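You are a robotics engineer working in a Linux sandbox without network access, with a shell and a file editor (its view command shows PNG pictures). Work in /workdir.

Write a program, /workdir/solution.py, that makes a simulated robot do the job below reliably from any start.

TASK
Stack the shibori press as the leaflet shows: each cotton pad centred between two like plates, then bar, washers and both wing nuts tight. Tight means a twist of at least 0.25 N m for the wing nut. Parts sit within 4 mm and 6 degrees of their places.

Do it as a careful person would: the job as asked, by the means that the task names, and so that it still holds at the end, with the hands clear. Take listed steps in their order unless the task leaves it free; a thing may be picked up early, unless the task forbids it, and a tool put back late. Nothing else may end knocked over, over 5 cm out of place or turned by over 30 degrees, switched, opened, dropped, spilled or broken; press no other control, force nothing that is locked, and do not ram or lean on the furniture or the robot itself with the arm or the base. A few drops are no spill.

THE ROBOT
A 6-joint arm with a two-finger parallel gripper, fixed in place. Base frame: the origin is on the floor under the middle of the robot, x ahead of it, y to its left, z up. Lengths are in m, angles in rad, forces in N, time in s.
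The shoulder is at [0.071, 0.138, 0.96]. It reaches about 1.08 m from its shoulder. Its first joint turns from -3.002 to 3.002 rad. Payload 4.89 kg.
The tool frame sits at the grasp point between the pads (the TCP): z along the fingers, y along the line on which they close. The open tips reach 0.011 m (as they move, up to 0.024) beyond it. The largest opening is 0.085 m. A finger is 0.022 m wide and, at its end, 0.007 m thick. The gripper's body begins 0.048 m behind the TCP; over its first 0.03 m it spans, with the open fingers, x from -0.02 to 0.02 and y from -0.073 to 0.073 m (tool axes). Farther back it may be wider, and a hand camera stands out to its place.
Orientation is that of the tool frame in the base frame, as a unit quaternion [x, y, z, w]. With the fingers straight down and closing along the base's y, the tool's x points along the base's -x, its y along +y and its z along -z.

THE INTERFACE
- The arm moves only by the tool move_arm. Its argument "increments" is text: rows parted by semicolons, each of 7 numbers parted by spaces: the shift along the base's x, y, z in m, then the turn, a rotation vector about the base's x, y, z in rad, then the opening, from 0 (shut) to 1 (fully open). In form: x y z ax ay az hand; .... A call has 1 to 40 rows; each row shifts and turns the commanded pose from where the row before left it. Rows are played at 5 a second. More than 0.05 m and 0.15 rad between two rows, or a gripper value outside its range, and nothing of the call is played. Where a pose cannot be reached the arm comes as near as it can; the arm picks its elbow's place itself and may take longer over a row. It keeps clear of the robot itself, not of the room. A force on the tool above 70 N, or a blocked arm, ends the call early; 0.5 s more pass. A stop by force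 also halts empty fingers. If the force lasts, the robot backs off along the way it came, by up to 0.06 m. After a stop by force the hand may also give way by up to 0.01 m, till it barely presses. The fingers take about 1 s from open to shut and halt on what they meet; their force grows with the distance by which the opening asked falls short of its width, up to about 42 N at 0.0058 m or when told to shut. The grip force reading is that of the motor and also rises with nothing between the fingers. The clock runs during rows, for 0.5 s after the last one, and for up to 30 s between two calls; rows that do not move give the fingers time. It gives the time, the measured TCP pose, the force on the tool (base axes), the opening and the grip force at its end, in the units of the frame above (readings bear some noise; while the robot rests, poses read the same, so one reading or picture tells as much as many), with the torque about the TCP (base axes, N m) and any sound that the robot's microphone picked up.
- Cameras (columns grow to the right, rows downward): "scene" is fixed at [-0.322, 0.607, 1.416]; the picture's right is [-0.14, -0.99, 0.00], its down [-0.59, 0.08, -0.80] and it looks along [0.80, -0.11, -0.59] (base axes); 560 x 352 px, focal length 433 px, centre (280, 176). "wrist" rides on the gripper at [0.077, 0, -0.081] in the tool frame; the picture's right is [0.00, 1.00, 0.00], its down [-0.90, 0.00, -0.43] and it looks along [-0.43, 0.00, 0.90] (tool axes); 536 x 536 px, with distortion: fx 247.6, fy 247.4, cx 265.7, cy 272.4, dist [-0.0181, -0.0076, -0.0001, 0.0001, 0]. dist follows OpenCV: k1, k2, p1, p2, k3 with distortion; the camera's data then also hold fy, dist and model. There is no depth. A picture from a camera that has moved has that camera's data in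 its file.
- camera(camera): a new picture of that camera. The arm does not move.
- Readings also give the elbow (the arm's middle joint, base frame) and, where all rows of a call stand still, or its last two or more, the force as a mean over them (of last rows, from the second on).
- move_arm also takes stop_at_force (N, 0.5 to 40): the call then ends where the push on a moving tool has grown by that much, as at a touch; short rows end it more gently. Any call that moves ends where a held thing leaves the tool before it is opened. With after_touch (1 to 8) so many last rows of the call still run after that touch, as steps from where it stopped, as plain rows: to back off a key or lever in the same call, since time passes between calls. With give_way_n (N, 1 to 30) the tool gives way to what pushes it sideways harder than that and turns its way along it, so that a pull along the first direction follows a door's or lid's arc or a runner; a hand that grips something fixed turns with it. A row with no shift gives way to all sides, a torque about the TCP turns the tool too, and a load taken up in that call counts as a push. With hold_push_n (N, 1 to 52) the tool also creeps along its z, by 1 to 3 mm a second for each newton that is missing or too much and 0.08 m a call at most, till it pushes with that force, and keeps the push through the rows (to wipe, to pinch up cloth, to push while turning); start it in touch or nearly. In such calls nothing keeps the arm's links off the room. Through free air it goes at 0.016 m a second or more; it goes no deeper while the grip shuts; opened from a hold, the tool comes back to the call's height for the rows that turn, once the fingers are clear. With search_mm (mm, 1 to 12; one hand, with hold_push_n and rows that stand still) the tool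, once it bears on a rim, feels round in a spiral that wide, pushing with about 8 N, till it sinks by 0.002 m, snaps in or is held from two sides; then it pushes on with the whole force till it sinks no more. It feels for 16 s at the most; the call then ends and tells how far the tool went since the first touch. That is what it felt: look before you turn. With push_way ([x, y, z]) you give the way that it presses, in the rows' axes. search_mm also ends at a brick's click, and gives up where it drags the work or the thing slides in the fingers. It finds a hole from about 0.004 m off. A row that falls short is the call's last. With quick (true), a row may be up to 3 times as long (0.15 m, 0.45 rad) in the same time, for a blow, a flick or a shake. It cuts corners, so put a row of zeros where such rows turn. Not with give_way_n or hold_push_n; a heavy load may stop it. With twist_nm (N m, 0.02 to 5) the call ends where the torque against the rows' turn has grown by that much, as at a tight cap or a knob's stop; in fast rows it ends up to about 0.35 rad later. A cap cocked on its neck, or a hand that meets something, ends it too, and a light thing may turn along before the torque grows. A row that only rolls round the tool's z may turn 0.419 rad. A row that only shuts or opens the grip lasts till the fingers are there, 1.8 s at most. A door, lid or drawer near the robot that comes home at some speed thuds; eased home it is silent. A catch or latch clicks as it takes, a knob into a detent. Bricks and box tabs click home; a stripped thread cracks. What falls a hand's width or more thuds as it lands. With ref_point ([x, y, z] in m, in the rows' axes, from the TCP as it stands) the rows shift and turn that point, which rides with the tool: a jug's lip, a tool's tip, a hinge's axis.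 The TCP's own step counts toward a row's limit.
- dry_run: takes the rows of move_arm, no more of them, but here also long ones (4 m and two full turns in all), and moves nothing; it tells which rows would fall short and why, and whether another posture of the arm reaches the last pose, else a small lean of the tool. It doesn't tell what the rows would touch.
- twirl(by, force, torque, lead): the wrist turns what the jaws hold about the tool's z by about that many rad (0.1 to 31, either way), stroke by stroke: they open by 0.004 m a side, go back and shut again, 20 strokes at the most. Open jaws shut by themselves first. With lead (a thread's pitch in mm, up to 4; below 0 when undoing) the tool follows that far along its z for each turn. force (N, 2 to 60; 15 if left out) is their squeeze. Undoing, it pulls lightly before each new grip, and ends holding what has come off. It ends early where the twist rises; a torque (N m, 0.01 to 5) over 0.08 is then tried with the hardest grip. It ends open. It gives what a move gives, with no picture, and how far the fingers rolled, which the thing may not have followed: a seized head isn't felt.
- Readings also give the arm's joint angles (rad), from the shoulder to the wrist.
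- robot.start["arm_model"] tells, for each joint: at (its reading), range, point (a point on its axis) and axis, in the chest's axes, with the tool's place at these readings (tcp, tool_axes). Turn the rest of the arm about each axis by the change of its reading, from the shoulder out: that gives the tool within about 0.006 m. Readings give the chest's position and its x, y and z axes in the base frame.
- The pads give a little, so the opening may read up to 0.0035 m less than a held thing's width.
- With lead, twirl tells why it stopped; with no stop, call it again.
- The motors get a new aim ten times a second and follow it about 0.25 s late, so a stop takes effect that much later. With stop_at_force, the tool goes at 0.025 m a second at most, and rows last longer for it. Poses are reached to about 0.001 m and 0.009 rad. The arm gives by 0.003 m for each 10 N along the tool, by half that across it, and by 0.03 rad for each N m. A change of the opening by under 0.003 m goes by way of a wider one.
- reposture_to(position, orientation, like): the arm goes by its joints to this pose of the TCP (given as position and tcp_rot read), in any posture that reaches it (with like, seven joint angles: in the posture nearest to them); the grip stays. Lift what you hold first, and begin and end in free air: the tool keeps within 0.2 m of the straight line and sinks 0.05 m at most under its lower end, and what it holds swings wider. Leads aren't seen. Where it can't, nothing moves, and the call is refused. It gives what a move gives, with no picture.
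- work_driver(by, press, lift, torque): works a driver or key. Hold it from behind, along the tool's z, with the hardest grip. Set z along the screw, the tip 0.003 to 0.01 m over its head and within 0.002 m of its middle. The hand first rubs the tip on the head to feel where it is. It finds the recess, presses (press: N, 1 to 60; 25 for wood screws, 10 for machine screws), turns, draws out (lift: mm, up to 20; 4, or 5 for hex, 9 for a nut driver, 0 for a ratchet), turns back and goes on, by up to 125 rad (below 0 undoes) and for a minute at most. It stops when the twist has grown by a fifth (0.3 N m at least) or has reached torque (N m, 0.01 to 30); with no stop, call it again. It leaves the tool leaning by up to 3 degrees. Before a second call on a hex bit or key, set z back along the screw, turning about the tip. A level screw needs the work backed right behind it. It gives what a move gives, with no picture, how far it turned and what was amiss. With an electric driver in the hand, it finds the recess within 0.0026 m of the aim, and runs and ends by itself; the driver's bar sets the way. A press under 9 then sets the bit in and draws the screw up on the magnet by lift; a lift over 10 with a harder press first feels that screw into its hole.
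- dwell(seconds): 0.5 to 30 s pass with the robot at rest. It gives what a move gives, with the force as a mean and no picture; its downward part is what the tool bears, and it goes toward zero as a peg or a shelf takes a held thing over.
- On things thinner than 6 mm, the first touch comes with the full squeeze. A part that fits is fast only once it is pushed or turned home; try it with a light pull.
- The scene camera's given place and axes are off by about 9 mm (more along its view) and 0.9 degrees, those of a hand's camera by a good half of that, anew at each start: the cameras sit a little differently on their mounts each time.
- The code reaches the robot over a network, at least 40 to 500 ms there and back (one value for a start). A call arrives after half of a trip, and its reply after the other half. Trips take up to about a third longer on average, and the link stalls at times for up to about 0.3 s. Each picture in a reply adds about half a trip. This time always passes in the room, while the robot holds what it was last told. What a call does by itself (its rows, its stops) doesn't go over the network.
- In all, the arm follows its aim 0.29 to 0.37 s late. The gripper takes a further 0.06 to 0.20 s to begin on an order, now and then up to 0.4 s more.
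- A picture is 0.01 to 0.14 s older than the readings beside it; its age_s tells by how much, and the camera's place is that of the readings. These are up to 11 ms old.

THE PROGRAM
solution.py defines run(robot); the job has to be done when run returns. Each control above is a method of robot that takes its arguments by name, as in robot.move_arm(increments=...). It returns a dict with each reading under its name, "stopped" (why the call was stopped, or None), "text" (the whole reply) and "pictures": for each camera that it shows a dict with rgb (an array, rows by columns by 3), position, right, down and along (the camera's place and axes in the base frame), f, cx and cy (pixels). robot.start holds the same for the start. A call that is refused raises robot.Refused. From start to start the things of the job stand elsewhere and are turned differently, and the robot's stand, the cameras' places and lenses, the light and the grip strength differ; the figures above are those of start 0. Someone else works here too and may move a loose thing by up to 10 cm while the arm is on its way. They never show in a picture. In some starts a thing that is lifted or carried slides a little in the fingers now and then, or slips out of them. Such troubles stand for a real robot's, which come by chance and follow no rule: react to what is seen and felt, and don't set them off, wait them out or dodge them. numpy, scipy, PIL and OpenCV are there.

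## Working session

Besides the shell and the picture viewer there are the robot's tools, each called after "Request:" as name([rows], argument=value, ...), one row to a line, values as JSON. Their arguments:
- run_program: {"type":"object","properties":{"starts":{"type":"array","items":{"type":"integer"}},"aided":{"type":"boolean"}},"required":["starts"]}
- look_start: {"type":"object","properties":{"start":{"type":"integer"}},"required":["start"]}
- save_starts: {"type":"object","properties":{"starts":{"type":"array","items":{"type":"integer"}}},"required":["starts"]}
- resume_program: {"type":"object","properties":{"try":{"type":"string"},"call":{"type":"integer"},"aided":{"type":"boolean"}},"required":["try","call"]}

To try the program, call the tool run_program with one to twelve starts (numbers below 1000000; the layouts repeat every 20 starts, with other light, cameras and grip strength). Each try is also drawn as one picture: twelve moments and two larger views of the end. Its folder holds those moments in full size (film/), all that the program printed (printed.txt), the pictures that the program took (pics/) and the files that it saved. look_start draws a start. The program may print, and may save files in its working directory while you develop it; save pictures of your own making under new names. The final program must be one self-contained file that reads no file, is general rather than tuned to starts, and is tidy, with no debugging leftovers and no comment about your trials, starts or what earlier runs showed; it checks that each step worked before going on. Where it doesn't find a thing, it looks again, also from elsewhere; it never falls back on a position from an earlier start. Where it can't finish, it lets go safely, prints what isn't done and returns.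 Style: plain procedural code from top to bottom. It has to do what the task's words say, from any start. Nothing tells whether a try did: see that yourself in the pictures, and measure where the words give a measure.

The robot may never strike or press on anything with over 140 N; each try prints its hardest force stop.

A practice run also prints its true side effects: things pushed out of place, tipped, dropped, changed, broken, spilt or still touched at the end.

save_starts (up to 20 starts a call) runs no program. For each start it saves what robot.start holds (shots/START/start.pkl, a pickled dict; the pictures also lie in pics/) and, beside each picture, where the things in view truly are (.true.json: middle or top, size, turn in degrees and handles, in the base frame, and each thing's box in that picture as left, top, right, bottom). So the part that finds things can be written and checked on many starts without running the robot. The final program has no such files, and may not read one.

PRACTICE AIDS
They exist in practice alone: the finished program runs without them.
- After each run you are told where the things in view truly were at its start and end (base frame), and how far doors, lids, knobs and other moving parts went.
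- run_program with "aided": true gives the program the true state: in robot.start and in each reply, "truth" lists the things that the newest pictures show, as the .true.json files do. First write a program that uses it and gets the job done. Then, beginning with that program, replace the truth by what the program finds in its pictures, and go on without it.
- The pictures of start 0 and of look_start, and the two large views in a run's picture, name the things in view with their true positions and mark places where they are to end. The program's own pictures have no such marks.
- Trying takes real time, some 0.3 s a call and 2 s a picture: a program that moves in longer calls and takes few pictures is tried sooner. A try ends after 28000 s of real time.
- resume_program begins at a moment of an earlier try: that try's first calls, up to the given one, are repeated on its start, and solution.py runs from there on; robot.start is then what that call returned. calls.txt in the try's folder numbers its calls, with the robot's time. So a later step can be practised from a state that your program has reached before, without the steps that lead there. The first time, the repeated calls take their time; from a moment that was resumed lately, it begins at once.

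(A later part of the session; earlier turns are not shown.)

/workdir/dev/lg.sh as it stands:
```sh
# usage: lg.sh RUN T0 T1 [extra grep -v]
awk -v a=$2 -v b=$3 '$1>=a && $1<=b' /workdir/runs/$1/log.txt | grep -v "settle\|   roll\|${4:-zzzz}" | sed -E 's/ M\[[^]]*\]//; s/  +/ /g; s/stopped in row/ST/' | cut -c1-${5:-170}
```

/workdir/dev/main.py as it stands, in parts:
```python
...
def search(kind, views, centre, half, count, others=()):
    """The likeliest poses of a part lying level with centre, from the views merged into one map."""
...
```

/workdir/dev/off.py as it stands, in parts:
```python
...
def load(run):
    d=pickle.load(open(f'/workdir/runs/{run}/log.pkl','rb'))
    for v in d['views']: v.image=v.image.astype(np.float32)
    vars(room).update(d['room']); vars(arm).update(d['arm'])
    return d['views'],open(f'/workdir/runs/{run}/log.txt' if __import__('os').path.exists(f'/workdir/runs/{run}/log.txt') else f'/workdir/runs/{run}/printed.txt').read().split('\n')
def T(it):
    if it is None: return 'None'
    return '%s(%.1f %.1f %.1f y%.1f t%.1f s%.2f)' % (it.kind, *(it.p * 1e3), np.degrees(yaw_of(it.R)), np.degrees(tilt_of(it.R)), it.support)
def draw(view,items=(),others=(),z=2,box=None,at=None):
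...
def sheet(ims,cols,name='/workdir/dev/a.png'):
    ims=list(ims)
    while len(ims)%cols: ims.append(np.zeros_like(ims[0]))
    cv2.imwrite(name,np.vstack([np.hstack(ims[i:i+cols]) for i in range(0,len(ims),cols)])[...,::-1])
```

Request:
run_program(starts=[40,41,42,43,44,45,46,47,48,49,50,55])

```text
start 40: the program ran to its end; ended at 1585 s after 603 calls; force stops 0; side effects: none; picture: runs/024_start40/film.png
truly, at the start (base frame, m): press base middle [0.599, 0.61, 0.824], turned 142.0 degrees; red diamond plate middle [0.359, 0.691, 0.762], turned -45.0 degrees; pleated cotton pad middle [0.696, 0.197, 0.756], turned -135.0 degrees; red diamond plate middle [0.596, 0.306, 0.762], turned -45.0 degrees; yellow round plate middle [0.433, 0.765, 0.762], turned -45.0 degrees; pleated cotton pad middle [0.78, 0.28, 0.756], turned -135.0 degrees; yellow round plate middle [0.744, 0.454, 0.762], turned -45.0 degrees; green square plate middle [0.285, 0.617, 0.762], turned -45.0 degrees; pleated cotton pad middle [0.864, 0.382, 0.756], turned -136.0 degrees; green square plate middle [0.67, 0.38, 0.762], turned -45.0 degrees; clamp bar middle [0.447, 0.468, 0.756], turned -45.0 degrees; steel washer middle [0.179, 0.716, 0.759], turned 135.0 degrees; steel washer middle [0.228, 0.765, 0.759], turned 135.0 degrees; wing nut middle [0.295, 0.818, 0.759], turned -129.0 degrees; wing nut middle [0.331, 0.868, 0.759], turned 135.0 degrees
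truly, at the end (base frame, m): press base middle [0.599, 0.61, 0.824], turned 142.0 degrees; red diamond plate middle [0.6, 0.611, 0.775], turned -37.0 degrees; pleated cotton pad middle [0.598, 0.61, 0.845], turned 141.0 degrees; red diamond plate middle [0.598, 0.61, 0.797], turned -37.0 degrees; yellow round plate middle [0.598, 0.611, 0.826], turned 143.0 degrees; pleated cotton pad middle [0.598, 0.611, 0.815], turned 142.0 degrees; yellow round plate middle [0.599, 0.612, 0.805], turned -38.0 degrees; green square plate middle [0.599, 0.611, 0.856], turned 142.0 degrees; pleated cotton pad middle [0.598, 0.611, 0.786], turned -38.0 degrees; green square plate middle [0.599, 0.611, 0.834], turned -38.0 degrees; clamp bar middle [0.598, 0.611, 0.867], turned -38.0 degrees; steel washer middle [0.179, 0.716, 0.759], turned 135.0 degrees; steel washer middle [0.334, 0.651, 0.75], turned 63.0 degrees; wing nut middle [0.295, 0.818, 0.759], turned -129.0 degrees; wing nut middle [0.331, 0.868, 0.759], turned 135.0 degrees; tie-dyed t-shirt middle [0.269, 1.042, 0.772], its own corners (two of the hem, then the upper outer ends) [[0.21, 1.095, 0.741], [0.267, 1.05, 0.741], [0.234, 0.938, 0.741], [0.285, 1.136, 0.741]], the middle of its top edge [0.312, 0.967, 0.745], 21% lying open
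Not done: the washer could not be put in its place. Still to do: washer, washer, wing nut, wing nut, tightening the wing nuts.
[]
end 1585.2 [' 227.0 PLACE FAILED 2 p[', '1014.7 PLACE FAILED 10 p', '1063.9 PICK FAILED washe', '1112.8 PICK FAILED washe', '1163.8 PICK FAILED washe', '1215.0 PICK FAILED washe', '1265.4 PICK FAILED washe', '1315.4 PICK FAILED washe']

start 41: the program ran to its end; ended at 1487 s after 721 calls; force stops 0; side effects: none; picture: runs/024_start41/film.png
truly, at the start (base frame, m): press base middle [0.526, 0.32, 0.824], turned -102.0 degrees; red diamond plate middle [0.324, 0.444, 0.762], turned -45.0 degrees; pleated cotton pad middle [0.661, -0.051, 0.756], turned -135.0 degrees; red diamond plate middle [0.56, 0.058, 0.762], turned -45.0 degrees; yellow round plate middle [0.398, 0.518, 0.762], turned -45.0 degrees; pleated cotton pad middle [0.744, 0.033, 0.756], turned -135.0 degrees; yellow round plate middle [0.709, 0.207, 0.762], turned -45.0 degrees; green square plate middle [0.249, 0.369, 0.762], turned -45.0 degrees; pleated cotton pad middle [0.828, 0.116, 0.756], turned -135.0 degrees; green square plate middle [0.635, 0.133, 0.762], turned -45.0 degrees; clamp bar middle [0.412, 0.221, 0.756], turned -45.0 degrees; steel washer middle [0.143, 0.468, 0.759], turned 135.0 degrees; steel washer middle [0.193, 0.518, 0.759], turned 135.0 degrees; wing nut middle [0.246, 0.571, 0.759], turned 135.0 degrees; wing nut middle [0.295, 0.62, 0.759], turned 135.0 degrees; tie-dyed t-shirt middle [0.234, 0.795, 0.772], its own corners (two of the hem, then the upper outer ends) [[0.174, 0.848, 0.741], [0.231, 0.802, 0.741], [0.199, 0.691, 0.741], [0.249, 0.888, 0.741]], the middle of its top edge [0.277, 0.719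, 0.745], 21% lying open
truly, at the end (base frame, m): press base middle [0.526, 0.32, 0.824], turned -102.0 degrees; red diamond plate middle [0.526, 0.32, 0.775], turned -102.0 degrees; pleated cotton pad middle [0.526, 0.32, 0.845], turned -102.0 degrees; red diamond plate middle [0.526, 0.319, 0.797], turned -102.0 degrees; yellow round plate middle [0.527, 0.32, 0.827], turned 78.0 degrees; pleated cotton pad middle [0.528, 0.319, 0.786], turned -102.0 degrees; yellow round plate middle [0.525, 0.319, 0.805], turned 79.0 degrees; green square plate middle [0.527, 0.321, 0.856], turned 78.0 degrees; pleated cotton pad middle [0.527, 0.318, 0.816], turned -105.0 degrees; green square plate middle [0.527, 0.32, 0.835], turned 78.0 degrees; clamp bar middle [0.527, 0.321, 0.867], turned 78.0 degrees; steel washer middle [0.511, 0.252, 0.876], turned 146.0 degrees; steel washer middle [0.54, 0.389, 0.876], turned 135.0 degrees; wing nut middle [0.54, 0.388, 0.887], turned -14.0 degrees; wing nut middle [0.512, 0.251, 0.888], turned 173.0 degrees; press board middle [0.484, 0.293, 0.751], turned -45.0 degrees
The press is stacked and both wing nuts are tight.
[]
end 1486.7 []

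start 42: the program ran to its end; ended at 2093 s after 883 calls; force stops 0; side effects: none; picture: runs/024_start42/film.png
truly, at the start (base frame, m): press base middle [0.573, 0.525, 0.824], turned -11.0 degrees; red diamond plate middle [0.359, 0.62, 0.762], turned -45.0 degrees; pleated cotton pad middle [0.696, 0.126, 0.756], turned -135.0 degrees; red diamond plate middle [0.596, 0.235, 0.762], turned -45.0 degrees; yellow round plate middle [0.433, 0.695, 0.762], turned -45.0 degrees; pleated cotton pad middle [0.78, 0.21, 0.756], turned -135.0 degrees; yellow round plate middle [0.744, 0.384, 0.762], turned -45.0 degrees; green square plate middle [0.285, 0.546, 0.762], turned -45.0 degrees; pleated cotton pad middle [0.863, 0.293, 0.756], turned -135.0 degrees; green square plate middle [0.67, 0.309, 0.762], turned -45.0 degrees; clamp bar middle [0.427, 0.424, 0.756], turned 163.0 degrees; steel washer middle [0.179, 0.645, 0.759], turned 135.0 degrees; steel washer middle [0.228, 0.695, 0.759], turned 135.0 degrees; wing nut middle [0.281, 0.748, 0.759], turned 135.0 degrees; wing nut middle [0.331, 0.797, 0.759], turned 135.0 degrees
truly, at the end (base frame, m): press base middle [0.573, 0.525, 0.824], turned -11.0 degrees; red diamond plate middle [0.573, 0.525, 0.775], turned 169.0 degrees; pleated cotton pad middle [0.572, 0.527, 0.845], turned 172.0 degrees; red diamond plate middle [0.573, 0.525, 0.797], turned -10.0 degrees; yellow round plate middle [0.574, 0.526, 0.805], turned 169.0 degrees; pleated cotton pad middle [0.573, 0.526, 0.816], turned 169.0 degrees; yellow round plate middle [0.573, 0.525, 0.827], turned -10.0 degrees; green square plate middle [0.572, 0.525, 0.856], turned 169.0 degrees; pleated cotton pad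 middle [0.572, 0.525, 0.786], turned 170.0 degrees; green square plate middle [0.573, 0.525, 0.834], turned -11.0 degrees; clamp bar middle [0.572, 0.525, 0.867], turned 169.0 degrees; steel washer middle [0.64, 0.511, 0.876], turned 45.0 degrees; steel washer middle [0.503, 0.537, 0.875], turned 53.0 degrees; wing nut middle [0.641, 0.512, 0.888], turned -170.0 degrees; wing nut middle [0.504, 0.538, 0.887], turned -26.0 degrees; press board middle [0.52, 0.47, 0.751], turned -45.0 degrees
The press is stacked and both wing nuts are tight.
[]
end 2092.6 [' 190.1   HELD NOT SEEN [', ' 194.8   HELD NOT SEEN [', ' 199.8   HELD NOT SEEN [', ' 412.5 PLACE FAILED 5 p[', ' 637.1 PLACE FAILED 8 p[', ' 707.0 PICK FAILED green', ' 775.8 PICK FAILED green']

start 43: the program ran to its end; ended at 1939 s after 864 calls; force stops 0; side effects: none; picture: runs/024_start43/film.png
truly, at the start (base frame, m): press base middle [0.55, 0.571, 0.824], turned -45.0 degrees; red diamond plate middle [0.359, 0.691, 0.762], turned -45.0 degrees; pleated cotton pad middle [0.696, 0.197, 0.756], turned -135.0 degrees; red diamond plate middle [0.596, 0.306, 0.762], turned -45.0 degrees; yellow round plate middle [0.433, 0.765, 0.762], turned -45.0 degrees; pleated cotton pad middle [0.78, 0.28, 0.756], turned -135.0 degrees; yellow round plate middle [0.744, 0.454, 0.762], turned -45.0 degrees; green square plate middle [0.285, 0.617, 0.762], turned -45.0 degrees; pleated cotton pad middle [0.863, 0.364, 0.756], turned -135.0 degrees; green square plate middle [0.67, 0.38, 0.762], turned -45.0 degrees; clamp bar middle [0.447, 0.468, 0.756], turned -45.0 degrees; steel washer middle [0.179, 0.716, 0.759], turned 135.0 degrees; steel washer middle [0.228, 0.765, 0.759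], turned 135.0 degrees; wing nut middle [0.301, 0.812, 0.759], turned -42.0 degrees; wing nut middle [0.322, 0.851, 0.759], turned 72.0 degrees; press board middle [0.52, 0.541, 0.751], turned -45.0 degrees
truly, at the end (base frame, m): press base middle [0.55, 0.571, 0.824], turned -45.0 degrees; red diamond plate middle [0.55, 0.572, 0.775], turned -45.0 degrees; pleated cotton pad middle [0.548, 0.573, 0.845], turned 134.0 degrees; red diamond plate middle [0.55, 0.572, 0.797], turned -45.0 degrees; yellow round plate middle [0.551, 0.57, 0.827], turned 135.0 degrees; pleated cotton pad middle [0.55, 0.572, 0.786], turned 135.0 degrees; yellow round plate middle [0.55, 0.569, 0.805], turned -45.0 degrees; green square plate middle [0.549, 0.572, 0.856], turned 134.0 degrees; pleated cotton pad middle [0.549, 0.569, 0.816], turned 134.0 degrees; green square plate middle [0.549, 0.571, 0.835], turned -45.0 degrees; clamp bar middle [0.549, 0.572, 0.867], turned -45.0 degrees; steel washer middle [0.599, 0.522, 0.876], turned -23.0 degrees; steel washer middle [0.5, 0.621, 0.875], turned -23.0 degrees; wing nut middle [0.501, 0.621, 0.887], turned 174.0 degrees; wing nut middle [0.599, 0.521, 0.888], turned -167.0 degrees; press board middle [0.52, 0.541, 0.751], turned -45.0 degrees
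The press is stacked and both wing nuts are tight.
[]
end 1938.9 [' 190.2 PICK FAILED pad(7', ' 430.6 PLACE FAILED 3 p[', ' 733.5   HELD NOT SEEN [']

start 44: the program ran to its end; ended at 1448 s after 756 calls; force stops 0; side effects: none; picture: runs/024_start44/film.png
truly, at the start (base frame, m): press base middle [0.479, 0.359, 0.824], turned -45.0 degrees; red diamond plate middle [0.288, 0.479, 0.762], turned -45.0 degrees; pleated cotton pad middle [0.625, -0.015, 0.756], turned -135.0 degrees; red diamond plate middle [0.525, 0.094, 0.762], turned -45.0 degrees; yellow round plate middle [0.362, 0.553, 0.762], turned -45.0 degrees; pleated cotton pad middle [0.709, 0.068, 0.756], turned -135.0 degrees; yellow round plate middle [0.674, 0.242, 0.762], turned -45.0 degrees; green square plate middle [0.214, 0.405, 0.762], turned -45.0 degrees; pleated cotton pad middle [0.792, 0.152, 0.756], turned -135.0 degrees; green square plate middle [0.599, 0.168, 0.762], turned -45.0 degrees; clamp bar middle [0.353, 0.254, 0.756], turned 168.0 degrees; steel washer middle [0.108, 0.504, 0.759], turned 135.0 degrees; steel washer middle [0.157, 0.553, 0.759], turned 135.0 degrees; wing nut middle [0.21, 0.606, 0.759], turned 135.0 degrees; wing nut middle [0.26, 0.656, 0.759], turned 135.0 degrees
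truly, at the end (base frame, m): press base middle [0.479, 0.359, 0.824], turned -46.0 degrees; red diamond plate middle [0.479, 0.358, 0.775], turned -45.0 degrees; pleated cotton pad middle [0.478, 0.358, 0.845], turned 134.0 degrees; red diamond plate middle [0.479, 0.358, 0.797], turned -45.0 degrees; yellow round plate middle [0.479, 0.36, 0.827], turned 134.0 degrees; pleated cotton pad middle [0.478, 0.358, 0.786], turned 134.0 degrees; yellow round plate middle [0.48, 0.358, 0.805], turned -46.0 degrees; green square plate middle [0.478, 0.358, 0.856], turned 134.0 degrees; pleated cotton pad middle [0.478, 0.359, 0.816], turned 135.0 degrees; green square plate middle [0.479, 0.359, 0.835], turned -46.0 degrees; clamp bar middle [0.478, 0.359, 0.867], turned 135.0 degrees; steel washer middle [0.527, 0.309, 0.876], turned 18.0 degrees; steel washer middle [0.429, 0.409, 0.876], turned 23.0 degrees; wing nut middle [0.43, 0.409, 0.887], turned -9.0 degrees; wing nut middle [0.528, 0.309, 0.888], turned 176.0 degrees; press board middle [0.449, 0.329, 0.751], turned -45.0 degrees
The press is stacked and both wing nuts are tight.
[]
end 1447.5 [' 226.2   NOT ENTERED p[4']

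start 45: the program ran to its end; ended at 2246 s after 891 calls; force stops 0; side effects: none; picture: runs/024_start45/film.png
truly, at the start (base frame, m): press base middle [0.502, 0.539, 0.824], turned -60.0 degrees; red diamond plate middle [0.288, 0.62, 0.762], turned -45.0 degrees; pleated cotton pad middle [0.625, 0.126, 0.756], turned -135.0 degrees; red diamond plate middle [0.525, 0.235, 0.762], turned -45.0 degrees; yellow round plate middle [0.362, 0.695, 0.762], turned -45.0 degrees; pleated cotton pad middle [0.709, 0.21, 0.756], turned -135.0 degrees; yellow round plate middle [0.674, 0.384, 0.762], turned -45.0 degrees; green square plate middle [0.214, 0.546, 0.762], turned -45.0 degrees; pleated cotton pad middle [0.792, 0.293, 0.756], turned -135.0 degrees; green square plate middle [0.599, 0.309, 0.762], turned -45.0 degrees; clamp bar middle [0.356, 0.438, 0.756], turned 87.0 degrees; steel washer middle [0.108, 0.645, 0.759], turned 135.0 degrees; steel washer middle [0.157, 0.695, 0.759], turned 135.0 degrees; wing nut middle [0.21, 0.748, 0.759], turned 135.0 degrees; wing nut middle [0.254, 0.777, 0.759], turned -140.0 degrees; press board middle [0.449, 0.47, 0.751], turned -45.0 degrees
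truly, at the end (base frame, m): press base middle [0.502, 0.539, 0.824], turned -61.0 degrees; red diamond plate middle [0.502, 0.539, 0.775], turned -61.0 degrees; pleated cotton pad middle [0.5, 0.539, 0.845], turned -61.0 degrees; red diamond plate middle [0.502, 0.538, 0.797], turned -61.0 degrees; yellow round plate middle [0.502, 0.539, 0.805], turned -61.0 degrees; pleated cotton pad middle [0.503, 0.539, 0.816], turned -61.0 degrees; yellow round plate middle [0.5, 0.539, 0.827], turned 119.0 degrees; green square plate middle [0.502, 0.539, 0.856], turned -61.0 degrees; pleated cotton pad middle [0.503, 0.538, 0.786], turned -61.0 degrees; green square plate middle [0.501, 0.538, 0.835], turned 119.0 degrees; clamp bar middle [0.502, 0.539, 0.867], turned 119.0 degrees; steel washer middle [0.535, 0.477, 0.876], turned -29.0 degrees; steel washer middle [0.467, 0.599, 0.875], turned 95.0 degrees; wing nut middle [0.536, 0.477, 0.888], turned 175.0 degrees; wing nut middle [0.468, 0.6, 0.887], turned -1.0 degrees; press board middle [0.449, 0.47, 0.751], turned -45.0 degrees
The press is stacked and both wing nuts are tight.
[]
end 2245.4 [' 709.8 PLACE FAILED 10 p', ' 777.5 PICK FAILED washe', ' 849.8 PICK FAILED washe', ' 934.1 PICK FAILED washe', ' 993.7 PICK FAILED washe', '1067.1 PICK FAILED washe']

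start 46: the program ran to its end; ended at 2048 s after 873 calls; force stops 0; side effects: none; picture: runs/024_start46/film.png
truly, at the start (base frame, m): press base middle [0.444, 0.465, 0.824], turned -45.0 degrees; red diamond plate middle [0.253, 0.585, 0.762], turned -45.0 degrees; pleated cotton pad middle [0.59, 0.091, 0.756], turned -135.0 degrees; red diamond plate middle [0.49, 0.2, 0.762], turned -45.0 degrees; yellow round plate middle [0.327, 0.659, 0.762], turned -45.0 degrees; pleated cotton pad middle [0.674, 0.174, 0.756], turned -135.0 degrees; yellow round plate middle [0.638, 0.348, 0.762], turned -45.0 degrees; green square plate middle [0.179, 0.511, 0.762], turned -45.0 degrees; pleated cotton pad middle [0.757, 0.258, 0.756], turned -135.0 degrees; green square plate middle [0.564, 0.274, 0.762], turned -45.0 degrees; clamp bar middle [0.313, 0.378, 0.756], turned 88.0 degrees; steel washer middle [0.072, 0.61, 0.759], turned 135.0 degrees; steel washer middle [0.122, 0.659, 0.759], turned 135.0 degrees; wing nut middle [0.175, 0.712, 0.759], turned 135.0 degrees; wing nut middle [0.225, 0.762, 0.759], turned 135.0 degrees; bandana middle [0.881, 0.231, 0.765], its own corners [[0.88, 0.201, 0.741], [0.777, 0.201, 0.747], [0.906, 0.186, 0.765], [0.972, 0.313, 0.741]], 17% lying open
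truly, at the end (base frame, m): press base middle [0.444, 0.465, 0.824], turned -45.0 degrees; red diamond plate middle [0.443, 0.465, 0.775], turned -46.0 degrees; pleated cotton pad middle [0.442, 0.466, 0.845], turned 134.0 degrees; red diamond plate middle [0.443, 0.464, 0.797], turned -46.0 degrees; yellow round plate middle [0.445, 0.464, 0.827], turned 134.0 degrees; pleated cotton pad middle [0.443, 0.465, 0.786], turned 134.0 degrees; yellow round plate middle [0.444, 0.465, 0.805], turned -44.0 degrees; green square plate middle [0.443, 0.466, 0.856], turned 135.0 degrees; pleated cotton pad middle [0.445, 0.465, 0.816], turned 135.0 degrees; green square plate middle [0.442, 0.465, 0.834], turned -45.0 degrees; clamp bar middle [0.442, 0.465, 0.867], turned -45.0 degrees; steel washer middle [0.492, 0.415, 0.876], turned -28.0 degrees; steel washer middle [0.394, 0.515, 0.875], turned 21.0 degrees; wing nut middle [0.394, 0.515, 0.887], turned -30.0 degrees; wing nut middle [0.493, 0.415, 0.888], turned -168.0 degrees; press board middle [0.414, 0.435, 0.751], turned -45.0 degrees
The press is stacked and both wing nuts are tight.
[]
end 2047.8 [' 538.1 PICK FAILED pad(5']

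start 47: the program ran to its end; ended at 1494 s after 567 calls; force stops 0; side effects: none; picture: runs/024_start47/film.png
truly, at the start (base frame, m): press base middle [0.457, 0.478, 0.824], turned -49.0 degrees; red diamond plate middle [0.253, 0.585, 0.762], turned -45.0 degrees; pleated cotton pad middle [0.59, 0.091, 0.756], turned -135.0 degrees; red diamond plate middle [0.49, 0.2, 0.762], turned -45.0 degrees; yellow round plate middle [0.327, 0.659, 0.762], turned -45.0 degrees; pleated cotton pad middle [0.692, 0.18, 0.756], turned 131.0 degrees; yellow round plate middle [0.638, 0.348, 0.762], turned -45.0 degrees; green square plate middle [0.179, 0.511, 0.762], turned -45.0 degrees; pleated cotton pad middle [0.757, 0.258, 0.756], turned -135.0 degrees; green square plate middle [0.564, 0.274, 0.762], turned -45.0 degrees; clamp bar middle [0.341, 0.362, 0.756], turned -45.0 degrees; steel washer middle [0.072, 0.61, 0.759], turned 135.0 degrees; steel washer middle [0.122, 0.659, 0.759], turned 135.0 degrees; wing nut middle [0.175, 0.712, 0.759], turned 135.0 degrees; wing nut middle [0.225, 0.762, 0.759], turned 135.0 degrees
truly, at the end (base frame, m): press base middle [0.457, 0.478, 0.824], turned -49.0 degrees; red diamond plate middle [0.457, 0.478, 0.775], turned -49.0 degrees; pleated cotton pad middle [0.59, 0.091, 0.756], turned -135.0 degrees; red diamond plate middle [0.456, 0.478, 0.797], turned -48.0 degrees; yellow round plate middle [0.327, 0.659, 0.762], turned -45.0 degrees; pleated cotton pad middle [0.638, 0.348, 0.76], turned 135.0 degrees; yellow round plate middle [0.456, 0.479, 0.805], turned -49.0 degrees; green square plate middle [0.179, 0.511, 0.762], turned -45.0 degrees; pleated cotton pad middle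 [0.457, 0.478, 0.786], turned 132.0 degrees; green square plate middle [0.564, 0.274, 0.762], turned -45.0 degrees; clamp bar middle [0.341, 0.362, 0.756], turned -45.0 degrees; steel washer middle [0.072, 0.61, 0.759], turned 135.0 degrees; steel washer middle [0.122, 0.659, 0.759], turned 135.0 degrees; wing nut middle [0.175, 0.712, 0.759], turned 135.0 degrees; wing nut middle [0.224, 0.762, 0.759], turned 135.0 degrees; shibori press leaflet middle [0.643, 0.621, 0.873], turned -43.0 degrees
Not done: the cotton pad could not be put in its place. Still to do: cotton pad, yellow round plate, green square plate, cotton pad, green square plate, bar, washer, washer, wing nut, wing nut, tightening the wing nuts.
[]
end 1494.2 [' 317.9 PLACE FAILED 3 p[', ' 435.8   HELD NOT SEEN [', ' 440.2   HELD NOT SEEN [', ' 444.5   HELD NOT SEEN [', ' 448.8   HELD NOT SEEN [', ' 448.8 PLACE FAILED 4 p[', ' 537.8   HELD NOT SEEN [', ' 542.3   HELD NOT SEEN [']

start 48: the program ran to its end; ended at 1509 s after 726 calls; force stops 0; side effects: none; picture: runs/024_start48/film.png
truly, at the start (base frame, m): press base middle [0.557, 0.42, 0.824], turned 132.0 degrees; red diamond plate middle [0.394, 0.585, 0.762], turned -45.0 degrees; pleated cotton pad middle [0.732, 0.091, 0.756], turned -135.0 degrees; red diamond plate middle [0.631, 0.2, 0.762], turned -45.0 degrees; yellow round plate middle [0.468, 0.659, 0.762], turned -45.0 degrees; pleated cotton pad middle [0.815, 0.174, 0.756], turned -135.0 degrees; yellow round plate middle [0.78, 0.348, 0.762], turned -45.0 degrees; green square plate middle [0.32, 0.511, 0.762], turned -45.0 degrees; pleated cotton pad middle [0.898, 0.258, 0.756], turned -135.0 degrees; green square plate middle [0.705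, 0.274, 0.762], turned -45.0 degrees; clamp bar middle [0.483, 0.362, 0.756], turned -45.0 degrees; steel washer middle [0.214, 0.61, 0.759], turned 135.0 degrees; steel washer middle [0.263, 0.659, 0.759], turned 135.0 degrees; wing nut middle [0.316, 0.712, 0.759], turned 135.0 degrees; wing nut middle [0.341, 0.764, 0.759], turned -12.0 degrees; press board middle [0.555, 0.435, 0.751], turned -45.0 degrees
truly, at the end (base frame, m): press base middle [0.557, 0.42, 0.824], turned 132.0 degrees; red diamond plate middle [0.558, 0.421, 0.797], turned -48.0 degrees; pleated cotton pad middle [0.559, 0.42, 0.816], turned 132.0 degrees; red diamond plate middle [0.557, 0.42, 0.775], turned -48.0 degrees; yellow round plate middle [0.558, 0.419, 0.827], turned 132.0 degrees; pleated cotton pad middle [0.557, 0.421, 0.786], turned 132.0 degrees; yellow round plate middle [0.558, 0.42, 0.805], turned -48.0 degrees; green square plate middle [0.556, 0.421, 0.856], turned 132.0 degrees; pleated cotton pad middle [0.557, 0.419, 0.845], turned 132.0 degrees; green square plate middle [0.558, 0.42, 0.835], turned -48.0 degrees; clamp bar middle [0.556, 0.42, 0.867], turned -48.0 degrees; steel washer middle [0.604, 0.369, 0.876], turned 40.0 degrees; steel washer middle [0.51, 0.473, 0.875], turned 20.0 degrees; wing nut middle [0.511, 0.472, 0.887], turned -19.0 degrees; wing nut middle [0.604, 0.368, 0.888], turned 5.0 degrees; press board middle [0.555, 0.435, 0.751], turned -45.0 degrees
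The press is stacked and both wing nuts are tight.
[]
end 1508.6 []

start 49: the program ran to its end; ended at 1520 s after 754 calls; force stops 0; side effects: none; picture: runs/024_start49/film.png
truly, at the start (base frame, m): press base middle [0.544, 0.445, 0.824], turned 128.0 degrees; red diamond plate middle [0.394, 0.585, 0.762], turned -45.0 degrees; pleated cotton pad middle [0.732, 0.091, 0.756], turned -135.0 degrees; red diamond plate middle [0.631, 0.2, 0.762], turned -45.0 degrees; yellow round plate middle [0.468, 0.659, 0.762], turned -45.0 degrees; pleated cotton pad middle [0.815, 0.174, 0.756], turned -135.0 degrees; yellow round plate middle [0.78, 0.348, 0.762], turned -45.0 degrees; green square plate middle [0.32, 0.511, 0.762], turned -45.0 degrees; pleated cotton pad middle [0.898, 0.258, 0.756], turned -135.0 degrees; green square plate middle [0.705, 0.274, 0.762], turned -45.0 degrees; clamp bar middle [0.483, 0.362, 0.756], turned -45.0 degrees; steel washer middle [0.214, 0.61, 0.759], turned 135.0 degrees; steel washer middle [0.263, 0.659, 0.759], turned 135.0 degrees; wing nut middle [0.316, 0.712, 0.759], turned 135.0 degrees; wing nut middle [0.366, 0.762, 0.759], turned 135.0 degrees
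truly, at the end (base frame, m): press base middle [0.544, 0.445, 0.824], turned 128.0 degrees; red diamond plate middle [0.544, 0.446, 0.775], turned -52.0 degrees; pleated cotton pad middle [0.543, 0.443, 0.816], turned 128.0 degrees; red diamond plate middle [0.543, 0.445, 0.797], turned -52.0 degrees; yellow round plate middle [0.544, 0.444, 0.805], turned 128.0 degrees; pleated cotton pad middle [0.543, 0.445, 0.786], turned 129.0 degrees; green square plate middle [0.544, 0.444, 0.835], turned 127.0 degrees; pleated cotton pad middle [0.543, 0.444, 0.845], turned 128.0 degrees; green square plate middle [0.544, 0.445, 0.856], turned -52.0 degrees; clamp bar middle [0.544, 0.446, 0.867], turned -52.0 degrees; steel washer middle [0.586, 0.39, 0.876], turned 32.0 degrees; steel washer middle [0.5, 0.5, 0.875], turned -168.0 degrees; wing nut middle [0.501, 0.5, 0.887], turned 0.0 degrees; wing nut middle [0.586, 0.389, 0.888], turned -178.0 degrees; press board middle [0.555, 0.435, 0.751], turned -45.0 degrees; shibori press leaflet middle [0.759, 0.638, 0.873], turned -45.0 degrees
The press is stacked and both wing nuts are tight.
[]
end 1520.2 [' 179.4 PLACE FAILED 1 p[']

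start 50: the program ran to its end; ended at 1340 s after 493 calls; force stops 0; side effects: none; picture: runs/024_start50/film.png
truly, at the start (base frame, m): press base middle [0.577, 0.591, 0.824], turned 151.0 degrees; red diamond plate middle [0.359, 0.691, 0.762], turned -45.0 degrees; pleated cotton pad middle [0.696, 0.197, 0.756], turned -135.0 degrees; red diamond plate middle [0.596, 0.306, 0.762], turned -45.0 degrees; yellow round plate middle [0.433, 0.765, 0.762], turned -45.0 degrees; pleated cotton pad middle [0.78, 0.28, 0.756], turned -135.0 degrees; yellow round plate middle [0.744, 0.454, 0.762], turned -45.0 degrees; green square plate middle [0.285, 0.617, 0.762], turned -45.0 degrees; pleated cotton pad middle [0.863, 0.364, 0.756], turned -135.0 degrees; green square plate middle [0.67, 0.38, 0.762], turned -45.0 degrees; clamp bar middle [0.447, 0.468, 0.756], turned -45.0 degrees; steel washer middle [0.179, 0.716, 0.759], turned 135.0 degrees; steel washer middle [0.228, 0.765, 0.759], turned 135.0 degrees; wing nut middle [0.281, 0.818, 0.759], turned 135.0 degrees; wing nut middle [0.32, 0.862, 0.759], turned -102.0 degrees; press board middle [0.52, 0.541, 0.751], turned -45.0 degrees
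truly, at the end (base frame, m): press base middle [0.577, 0.591, 0.824], turned 151.0 degrees; red diamond plate middle [0.577, 0.591, 0.775], turned -29.0 degrees; pleated cotton pad middle [0.696, 0.197, 0.756], turned -135.0 degrees; red diamond plate middle [0.577, 0.591, 0.797], turned -29.0 degrees; yellow round plate middle [0.433, 0.765, 0.762], turned -45.0 degrees; pleated cotton pad middle [0.745, 0.456, 0.76], turned 135.0 degrees; yellow round plate middle [0.577, 0.591, 0.805], turned -29.0 degrees; green square plate middle [0.285, 0.617, 0.762], turned -45.0 degrees; pleated cotton pad middle [0.577, 0.591, 0.786], turned 151.0 degrees; green square plate middle [0.67, 0.38, 0.762], turned -45.0 degrees; clamp bar middle [0.447, 0.468, 0.756], turned -45.0 degrees; steel washer middle [0.179, 0.716, 0.759], turned 135.0 degrees; steel washer middle [0.228, 0.765, 0.759], turned 135.0 degrees; wing nut middle [0.281, 0.818, 0.759], turned 135.0 degrees; wing nut middle [0.32, 0.862, 0.759], turned -102.0 degrees; shibori press leaflet middle [0.723, 0.744, 0.873], turned -45.0 degrees
Not done: the cotton pad could not be put in its place. Still to do: cotton pad, yellow round plate, green square plate, cotton pad, green square plate, bar, washer, washer, wing nut, wing nut, tightening the wing nuts.
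[]
end 1340.2 [' 328.7   HELD NOT SEEN [', ' 332.9   HELD NOT SEEN [', ' 337.1   HELD NOT SEEN [', ' 341.2   HELD NOT SEEN [', ' 341.2 PLACE FAILED 4 p[', ' 427.0   HELD NOT SEEN [', ' 431.2   HELD NOT SEEN [', ' 435.3   HELD NOT SEEN [']

start 55: the program ran to its end; ended at 1705 s after 801 calls; force stops 0; side effects: none; picture: runs/024_start55/film.png
truly, at the start (base frame, m): press base middle [0.655, 0.506, 0.824], turned 133.0 degrees; red diamond plate middle [0.43, 0.62, 0.762], turned -45.0 degrees; pleated cotton pad middle [0.767, 0.126, 0.756], turned -135.0 degrees; red diamond plate middle [0.666, 0.235, 0.762], turned -45.0 degrees; yellow round plate middle [0.504, 0.695, 0.762], turned -45.0 degrees; pleated cotton pad middle [0.85, 0.21, 0.756], turned -135.0 degrees; yellow round plate middle [0.815, 0.384, 0.762], turned -45.0 degrees; green square plate middle [0.355, 0.546, 0.762], turned -45.0 degrees; pleated cotton pad middle [0.934, 0.293, 0.756], turned -135.0 degrees; green square plate middle [0.741, 0.309, 0.762], turned -45.0 degrees; clamp bar middle [0.512, 0.385, 0.756], turned 130.0 degrees; steel washer middle [0.249, 0.645, 0.759], turned 135.0 degrees; steel washer middle [0.299, 0.695, 0.759], turned 135.0 degrees; wing nut middle [0.352, 0.748, 0.759], turned 135.0 degrees; wing nut middle [0.401, 0.797, 0.759], turned 135.0 degrees
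truly, at the end (base frame, m): press base middle [0.655, 0.505, 0.824], turned 133.0 degrees; red diamond plate middle [0.656, 0.506, 0.775], turned -47.0 degrees; pleated cotton pad middle [0.655, 0.505, 0.845], turned 132.0 degrees; red diamond plate middle [0.657, 0.505, 0.797], turned -47.0 degrees; yellow round plate middle [0.657, 0.505, 0.827], turned 133.0 degrees; pleated cotton pad middle [0.655, 0.505, 0.816], turned 133.0 degrees; yellow round plate middle [0.656, 0.506, 0.805], turned -47.0 degrees; green square plate middle [0.655, 0.504, 0.856], turned 133.0 degrees; pleated cotton pad middle [0.655, 0.505, 0.786], turned 133.0 degrees; green square plate middle [0.656, 0.506, 0.835], turned -47.0 degrees; clamp bar middle [0.656, 0.505, 0.867], turned 133.0 degrees; steel washer middle [0.702, 0.454, 0.876], turned -25.0 degrees; steel washer middle [0.607, 0.556, 0.876], turned 63.0 degrees; wing nut middle [0.703, 0.454, 0.888], turned -176.0 degrees; wing nut middle [0.608, 0.557, 0.887], turned 4.0 degrees; press board middle [0.59, 0.47, 0.751], turned -45.0 degrees
The press is stacked and both wing nuts are tight.
[]
end 1704.6 [' 343.8   HELD NOT SEEN [', ' 496.8 PICK FAILED pad(7']
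```

```bash
cd /workdir; sh dev/lg.sh 024_start40 985 1170 "pic " 170; grep -h "HELD NOT" runs/024_*/log.txt | awk 'NR%4==1' | cut -c1-110 | head -24; grep -H "PADS" runs/024_*/log.txt | cut -c6-150
```

```text
 985.3 conf washer(227.6 766.3 758.9 y-41.8 t0.0 s0.40) False
 993.1 conf washer(227.6 765.7 758.9 y-43.0 t0.0 s0.82) True
1010.4 pick washer(227.1 765.7 758.9 y-41.6 t0.0 s0.72) p[226.9 765.9 802.7] F[ 0. -0.1 -0.7] gap21.9 [-0. -0. 23.4] rot[0. 0. 0.]
1014.7 STOP ST 19: the held thing left the tool; the commanded pose is now the measured one
1014.7 PLACE FAILED 10 p[442.2 690.1 955.7] F[ 0. -0.2 -0.2] gap0.0 ST 19: the held thing left the tool; the command z-goal 56.4
1030.4 conf washer(377.3 710.7 749.9 y-52.0 t0.0 s0.70) True
1030.4 EXAMINE washer [441.2 689.9 955.6] 86 washer(377.3 710.7 749.9 y-52.0 t0.0 s0.70) []
1056.1 conf washer(377.7 711.6 749.9 y-54.5 t0.0 s0.76) True
1063.9 PICK FAILED washer(377.3 710.7 749.9 y-52.0 t0.0 s0.70) p[377.2 711.3 775.9] F[ 0.7 -0.2 2.6] gap0.0 none
1081.9 conf washer(375.9 712.2 749.9 y-45.7 t0.0 s0.58) True
1081.9 EXAMINE washer [377.2 712.2 953.4] 91 washer(375.9 712.2 749.9 y-45.7 t0.0 s0.58) []
1105.9 conf washer(376.1 712.3 749.9 y-43.6 t0.0 s0.79) True
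1112.8 PICK FAILED washer(375.9 712.2 749.9 y-45.7 t0.0 s0.58) p[376.5 711.7 776. ] F[ 0.6 -0.1 2.8] gap0.0 none
1132.0 conf washer(376.0 711.9 749.9 y-47.9 t0.0 s0.69) True
1132.0 EXAMINE washer [376.9 713.3 955.5] 96 washer(376.0 711.9 749.9 y-47.9 t0.0 s0.69) []
1156.1 conf washer(376.1 712.6 749.9 y-54.3 t0.0 s0.80) True
1163.8 PICK FAILED washer(376.0 711.9 749.9 y-47.9 t0.0 s0.69) p[375.7 713. 775.8] F[-0.2 0.2 2.6] gap0.2 none
 190.1   HELD NOT SEEN [-20.3  -0.   22.7] rot[ 0.  0. -0.] s0.54
 435.8   HELD NOT SEEN [ 0.4 -0.  21.6] rot[  0.   0. 180.] s0.51
 537.8   HELD NOT SEEN [ 0.1  0.  21.2] rot[ 0.  0. -0.] s0.52
 640.2   HELD NOT SEEN [ 0.6  0.  21.6] rot[0. 0. 0.] s0.53
 829.1   HELD NOT SEEN [-0.3 -0.  22. ] rot[0. 0. 0.] s0.54
1096.5   HELD NOT SEEN [ 0.1 -0.  21.4] rot[ 0.  0. -0.] s0.53
1364.4   HELD NOT SEEN [ 0.  -0.  22.3] rot[ 0.  0. -0.] s0.50
 328.7   HELD NOT SEEN [ 0.2  0.  21.5] rot[ 0.  0. -0.] s0.45
 427.0   HELD NOT SEEN [-0.2 -0.  21.6] rot[ 0.  0. -0.] s0.51
 524.5   HELD NOT SEEN [-0.6  0.  22.1] rot[ 0.  0. -0.] s0.50
 343.8   HELD NOT SEEN [-0.3 -0.  21.6] rot[0. 0. 0.] s0.53
024_start40/log.txt: 273.8   PADS [ 1.7 -1. ] -0.5 s0.29
024_start40/log.txt: 288.8   PADS [ 1.8 -2.2] -0.3 s0.33
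024_start40/log.txt: 970.4   PADS [-0.6  0.8] -0.3 s0.62 [-0.8  0.8] -0.5 s0.65 [-0.3 -0.1] -0.9 s0.63
024_start41/log.txt: 593.1   PADS [0.3 0.5] -1.2 s0.49 [0.8 0.8] -0.9 s0.63 [0.4 0.6] -0.3 s0.73
024_start41/log.txt:1484.9   PADS END [0.1 1.1] -1.5 s0.46 [0.8 1.4] -3.1 s0.58 [-1.1  0.1] -0.5 s0.71
024_start42/log.txt: 459.8   PADS [0.6 1.1] -0.3 s0.55 [-0.3  0.8] -0.6 s0.76
024_start42/log.txt: 686.7   PADS [0.7 1.1] -0.1 s0.54 [-0.1  1.2] -0.7 s0.55 [-1.6  1.9] 3.2 s0.75
024_start42/log.txt: 758.2   PADS [0.4 1.3] -0.4 s0.54 [0.1 1.3] -0.7 s0.60 [-1.7  2. ] 3.2 s0.74
024_start42/log.txt: 827.2   PADS [0.6 1.3] -0.2 s0.56 [0.2 1.4] -0.6 s0.57 [-1.7  1.9] 3.2 s0.74
024_start42/log.txt: 926.0   PADS [0.7 1.3] -0.1 s0.57 [0.1 1.5] -0.6 s0.60 [-1.6  2. ] 3.2 s0.76
024_start42/log.txt:1063.5   PADS [0.4 1.4] -0.3 s0.61 [-0.4  1.5] -0.6 s0.60 [-1.8  2.3] 3.4 s0.58
024_start42/log.txt:2090.1   PADS END [-1.2  1.3] -0.2 s0.61 [0.2 2.4] -0.0 s0.61 [-1.2  2.4] 2.9 s0.58
024_start43/log.txt: 479.6   PADS [-0.   0.4] 0.2 s0.63
024_start43/log.txt: 882.4   PADS [-0.6  0.8] 0.4 s0.40 [-0.2 -2. ] -0.1 s0.52 [-2.5  0.7] -0.5 s0.53
024_start43/log.txt:1936.7   PADS END [0.4 1.5] 0.1 s0.47 [ 1.  -2.1] -0.6 s0.53 [-2.4  0.4] -1.5 s0.52
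024_start44/log.txt: 583.6   PADS [-0.7  0.5] 1.3 s0.67 [-0.4  0.1] -0.6 s0.63 [-0.5 -0.3] -0.7 s0.63
024_start44/log.txt:1445.8   PADS END [-0.1 -0.1] -0.3 s0.59 [-0.6 -0.3] -0.4 s0.63 [-0.8 -0.8] -1.4 s0.64
024_start45/log.txt: 662.0   PADS [0.9 1.2] 0.1 s0.66 [0.6 1.4] -0.1 s0.73 [-0.6 -0.3] -0.3 s0.65
024_start45/log.txt:2243.0   PADS END [1.2 1. ] -0.3 s0.70 [0.3 0.9] -0.7 s0.69 [-0.8 -1.2] -0.7 s0.64
024_start46/log.txt: 583.2   PADS [0.1 0.5] -0.3 s0.46 [-0.7  1. ] 0.0 s0.59
024_start46/log.txt: 770.0   PADS [0.2 1.5] -0.4 s0.54 [-0.6  1.5] -0.5 s0.65 [-0.4  0.6] -0.3 s0.59
024_start46/log.txt:2044.9   PADS END [-0.5 -0.6] -0.9 s0.46 [1.8 2.4] -0.2 s0.64 [-2.1 -0.1] -0.9 s0.53
024_start47/log.txt: 361.9   PADS [-0.6  0.7] 0.4 s0.61
024_start47/log.txt: 511.5   PADS [-0.3  0.5] 0.2 s0.59
024_start47/log.txt: 614.9   PADS [-0.3  0.4] 0.2 s0.60
024_start47/log.txt: 718.9   PADS [-0.5  0.3] 0.1 s0.60
024_start47/log.txt: 801.6   PADS [-0.5  0.3] 0.3 s0.60
024_start47/log.txt: 909.2   PADS [-0.4  0.3] 0.3 s0.61
024_start47/log.txt: 998.4   PADS [-0.6  0.6] 0.2 s0.60
024_start47/log.txt:1071.3   PADS [-0.4  0.5] 0.2 s0.58
024_start47/log.txt:1172.0   PADS [-0.4  0.6] 0.3 s0.58
024_start47/log.txt:1254.8   PADS [-0.4  0.6] 0.1 s0.61
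024_start47/log.txt:1339.0   PADS [-0.4  0.4] 0.2 s0.60
024_start47/log.txt:1425.3   PADS [-0.5  0.6] 0.5 s0.53
024_start48/log.txt: 625.7   PADS [-1.6  1.1] 0.3 s0.59 [-0.2  1.2] -0.1 s0.73 [-0.3 -0.9] -0.2 s0.70
024_start48/log.txt:1506.7   PADS END [-1.7  0.3] 1.1 s0.54 [0.7 2.1] 0.2 s0.71 [ 0.2 -0.6] -0.4 s0.70
024_start49/log.txt: 677.7   PADS [-0.4  1.1] 0.7 s0.63 [-0.4 -0.3] -0.1 s0.65 [-1.  -0.5] -0.2 s0.70
024_start49/log.txt:1518.3   PADS END [-0.1  0.8] 0.2 s0.64 [ 1.5 -0.5] -0.3 s0.69 [ 0.7 -0.5] -0.4 s0.67
024_start50/log.txt: 400.1   PADS [0.8 0.6] -0.1 s0.63
024_start50/log.txt: 500.4   PADS [0.6 0.8] -0.2 s0.61
024_start50/log.txt: 601.8   PADS [0.7 0.6] -0.1 s0.62
024_start50/log.txt: 683.9   PADS [0.6 0.6] -0.0 s0.59
024_start50/log.txt: 767.3   PADS [0.6 0.5] 0.1 s0.59
024_start50/log.txt: 848.8   PADS [0.6 0.6] -0.0 s0.62
024_start50/log.txt: 932.4   PADS [0.5 0.5] -0.0 s0.62
024_start50/log.txt:1018.3   PADS [0.5 0.5] -0.1 s0.60
024_start50/log.txt:1097.8   PADS [0.6 0.7] -0.2 s0.61
024_start50/log.txt:1186.0   PADS [0.7 0.6] -0.1 s0.61
024_start50/log.txt:1264.0   PADS [0.7 0.5] -0.1 s0.61
024_start55/log.txt: 534.7   PADS [-0.6  0.2] -0.3 s0.62 [ 0.3 -0.7] 0.2 s0.59
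024_start55/log.txt: 697.8   PADS [-0.2  0.4] -0.4 s0.64 [0.4 0.1] 0.2 s0.54 [-0.5  0.3] -0.1 s0.54
024_start55/log.txt:1702.5   PADS END [-0.6  0.3] 0.8 s0.66 [0.2 0.2] 0.6 s0.52 [-0.2  0.4] 0.1 s0.50
```

```bash
cd /workdir && for r in 41 43 46 48; do grep -h "inspect [147] \|PADS" runs/024_start$r/log.txt | sed -E 's/  +/ /g' | cut -c1-120; echo; done; sh dev/lg.sh 024_start42 625 950 "pic \|pad_in\|PADS\|lumps" 170
```

```text
 198.5 inspect 1 pad(527.1 318.8 778.9 y78.0 t0.0 s0.80) (array([ 0.6, 0.7, -0. ]), True)
 347.3 inspect 4 pad(526.4 318.0 808.9 y-102.0 t0.0 s0.76) (array([ 1.6, 0.2, -0. ]), True)
 487.9 inspect 7 pad(526.7 318.5 838.9 y-101.9 t0.0 s0.78) (array([ 1.1, 0.4, -0. ]), True)
 593.1 PADS [0.3 0.5] -1.2 s0.49 [0.8 0.8] -0.9 s0.63 [0.4 0.6] -0.3 s0.73
1484.9 PADS END [0.1 1.1] -1.5 s0.46 [0.8 1.4] -3.1 s0.58 [-1.1 0.1] -0.5 s0.71

 350.0 inspect 1 pad(550.1 571.0 778.5 y-44.6 t0.0 s0.68) (array([-0.2, 0.3, -0. ]), True)
 479.6 PADS [-0. 0.4] 0.2 s0.63
 584.6 inspect 4 pad(549.2 570.1 808.5 y135.0 t0.0 s0.71) (array([-0.2, -0.9, -0. ]), True)
 760.8 inspect 7 pad(549.4 572.3 838.5 y-45.4 t0.0 s0.77) (array([-1.6, 0.8, -0. ]), True)
 882.4 PADS [-0.6 0.8] 0.4 s0.40 [-0.2 -2. ] -0.1 s0.52 [-2.5 0.7] -0.5 s0.53
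1936.7 PADS END [0.4 1.5] 0.1 s0.47 [ 1. -2.1] -0.6 s0.53 [-2.4 0.4] -1.5 s0.52

 231.8 inspect 1 pad(444.0 465.3 778.0 y-45.3 t0.0 s0.64) (array([-0.5, 0.4, -0. ]), True)
 393.4 inspect 4 pad(443.7 465.3 808.0 y-45.5 t0.0 s0.58) (array([-0.7, 0.2, 0. ]), True)
 583.2 PADS [0.1 0.5] -0.3 s0.46 [-0.7 1. ] 0.0 s0.59
 635.0 inspect 7 pad(443.8 465.3 838.0 y-45.5 t0.0 s0.62) (array([-0.6, 0.2, -0. ]), True)
 770.0 PADS [0.2 1.5] -0.4 s0.54 [-0.6 1.5] -0.5 s0.65 [-0.4 0.6] -0.3 s0.59
2044.9 PADS END [-0.5 -0.6] -0.9 s0.46 [1.8 2.4] -0.2 s0.64 [-2.1 -0.1] -0.9 s0.53

 203.3 inspect 1 pad(556.2 421.8 778.7 y-47.7 t0.0 s0.62) (array([-1.8, 0. , 0. ]), True)
 360.8 inspect 4 pad(557.0 421.6 808.7 y-47.7 t0.0 s0.76) (array([-1.1, 0.4, -0. ]), True)
 502.3 inspect 7 pad(557.6 419.3 838.7 y-47.6 t0.0 s0.61) (array([ 1. , -0.7, 0. ]), True)
 625.7 PADS [-1.6 1.1] 0.3 s0.59 [-0.2 1.2] -0.1 s0.73 [-0.3 -0.9] -0.2 s0.70
1506.7 PADS END [-1.7 0.3] 1.1 s0.54 [0.7 2.1] 0.2 s0.71 [ 0.2 -0.6] -0.4 s0.70

 630.6 pick green(284.2 546.6 757.4 y-45.0 t0.0 s0.80) p[284. 545.7 798.9] F[ 0.6 -0.8 -1.4] gap52.0 [-0.2 -0. 22.4] rot[ -0. -0. -180.]
 637.1 STOP ST 25: the held thing left the tool; the commanded pose is now the measured one
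 637.1 PLACE FAILED 8 p[572.7 524.7 953.9] F[0.2 0. 0.3] gap13.2 ST 25: the held thing left the tool; the command z-goal 79.1
 655.4 conf green(541.8 434.5 748.4 y-13.8 t0.0 s0.72) True
 655.4 EXAMINE green [572.7 524.7 953.9] 50 green(541.8 434.5 748.4 y-13.8 t0.0 s0.72) []
 686.7 check_pads True 8
 699.7 conf green(542.1 434.4 748.4 y-13.8 t0.0 s0.79) True
 707.0 PICK FAILED green(541.8 434.5 748.4 y-13.8 t0.0 s0.72) p[542.2 431.8 779.3] F[-0.6 -0.4 1. ] gap59.9 ST 4: the force on the tool changed by as much a none
 727.5 conf green(541.9 434.3 748.4 y-13.8 t0.0 s0.79) True
 727.5 EXAMINE green [541.4 429.7 953. ] 59 green(541.9 434.3 748.4 y-13.8 t0.0 s0.79) []
 758.2 check_pads True 8
 771.1 conf green(542.3 434.4 748.4 y-13.7 t0.0 s0.77) True
 775.8 PICK FAILED green(541.9 434.3 748.4 y-13.8 t0.0 s0.79) p[542. 431.8 779.4] F[ 0.2 -0.1 1.3] gap60.0 ST 4: the force on the tool changed by as much a none
 795.8 conf green(542.1 434.5 748.4 y-13.7 t0.0 s0.77) True
 795.8 EXAMINE green [540.8 427.8 952.9] 68 green(542.1 434.5 748.4 y-13.7 t0.0 s0.77) []
 827.2 check_pads True 8
 827.2 clearest 124 (38, array([610. , 417.8, 773.6]), array([ 0., 0., -100.]))
 869.3 lower True p[719.1 260.1 782.8] F[0.1 0.4 0.2] gap21.8 ST 12: the force on the tool changed by as much 
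 871.2 set_aside None p[719.1 260.2 782.8] F[1.4 0.3 0.7] gap46.2 
 871.2 shift_aside None p[719.1 260.2 782.8] F[1.4 0.3 0.7] gap46.2 
 892.5 conf green(668.7 309.6 757.4 y-44.5 t0.0 s0.76) True
 892.5 EXAMINE green [718.4 260.4 954. ] 76 green(668.7 309.6 757.4 y-44.5 t0.0 s0.76) []
 926.0 check_pads True 8
 939.5 conf green(669.3 309.6 757.4 y-44.5 t0.0 s0.76) True
 948.0 pick green(668.7 309.6 757.4 y-44.5 t0.0 s0.76) p[670.2 309.5 799.3] F[-0.5 -1. -0.8] gap52.1 [ 0.4 -0. 22.3] rot[ 0. 0. -0.]
```

```bash
cd /workdir/dev && cat > t24.py <<'E'
from off import *
ims=[]
for run in ('024_start42','024_start43','024_start47','024_start50','024_start55'):
    V,L=load(run); k=None; c=0; last=-99
    for l in L:
        m=re.search(r'pic (\d+)',l)
        if m: k=int(m.group(1))
        if 'HELD NOT' in l and k>last+5 and c<2:
            c+=1; last=k
            v=V[k]; it=v.held; print(run,l,k,T(it))
            ims.append(draw(v,[it],[],z=1.6,box=(400,480)))
sheet(ims[:8],4)
E
python3 t24.py
```

```text
024_start42  190.1   HELD NOT SEEN [-20.3  -0.   22.7] rot[ 0.  0. -0.] s0.54 17 pad(573.0 524.3 918.0 y-10.7 t0.5 s0.00)
024_start43  733.5   HELD NOT SEEN [ 0.6 -0.  22.1] rot[ 0.  0. -0.] s0.55 57 pad(549.7 567.6 918.3 y-45.2 t0.1 s0.00)
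024_start47  435.8   HELD NOT SEEN [ 0.4 -0.  21.6] rot[  0.   0. 180.] s0.51 37 pad(457.5 478.3 918.4 y131.4 t0.3 s0.00)
024_start47  537.8   HELD NOT SEEN [ 0.1  0.  21.2] rot[ 0.  0. -0.] s0.52 50 pad(457.3 477.8 917.5 y-48.7 t0.6 s0.00)
024_start50  328.7   HELD NOT SEEN [ 0.2  0.  21.5] rot[ 0.  0. -0.] s0.45 26 pad(578.2 593.1 917.6 y-28.9 t0.2 s0.00)
024_start50  427.0   HELD NOT SEEN [-0.2 -0.  21.6] rot[ 0.  0. -0.] s0.51 39 pad(577.7 590.9 918.4 y-29.2 t0.3 s0.00)
024_start55  343.8   HELD NOT SEEN [-0.3 -0.  21.6] rot[0. 0. 0.] s0.53 26 pad(655.5 504.6 918.4 y-47.0 t0.2 s0.00)
```

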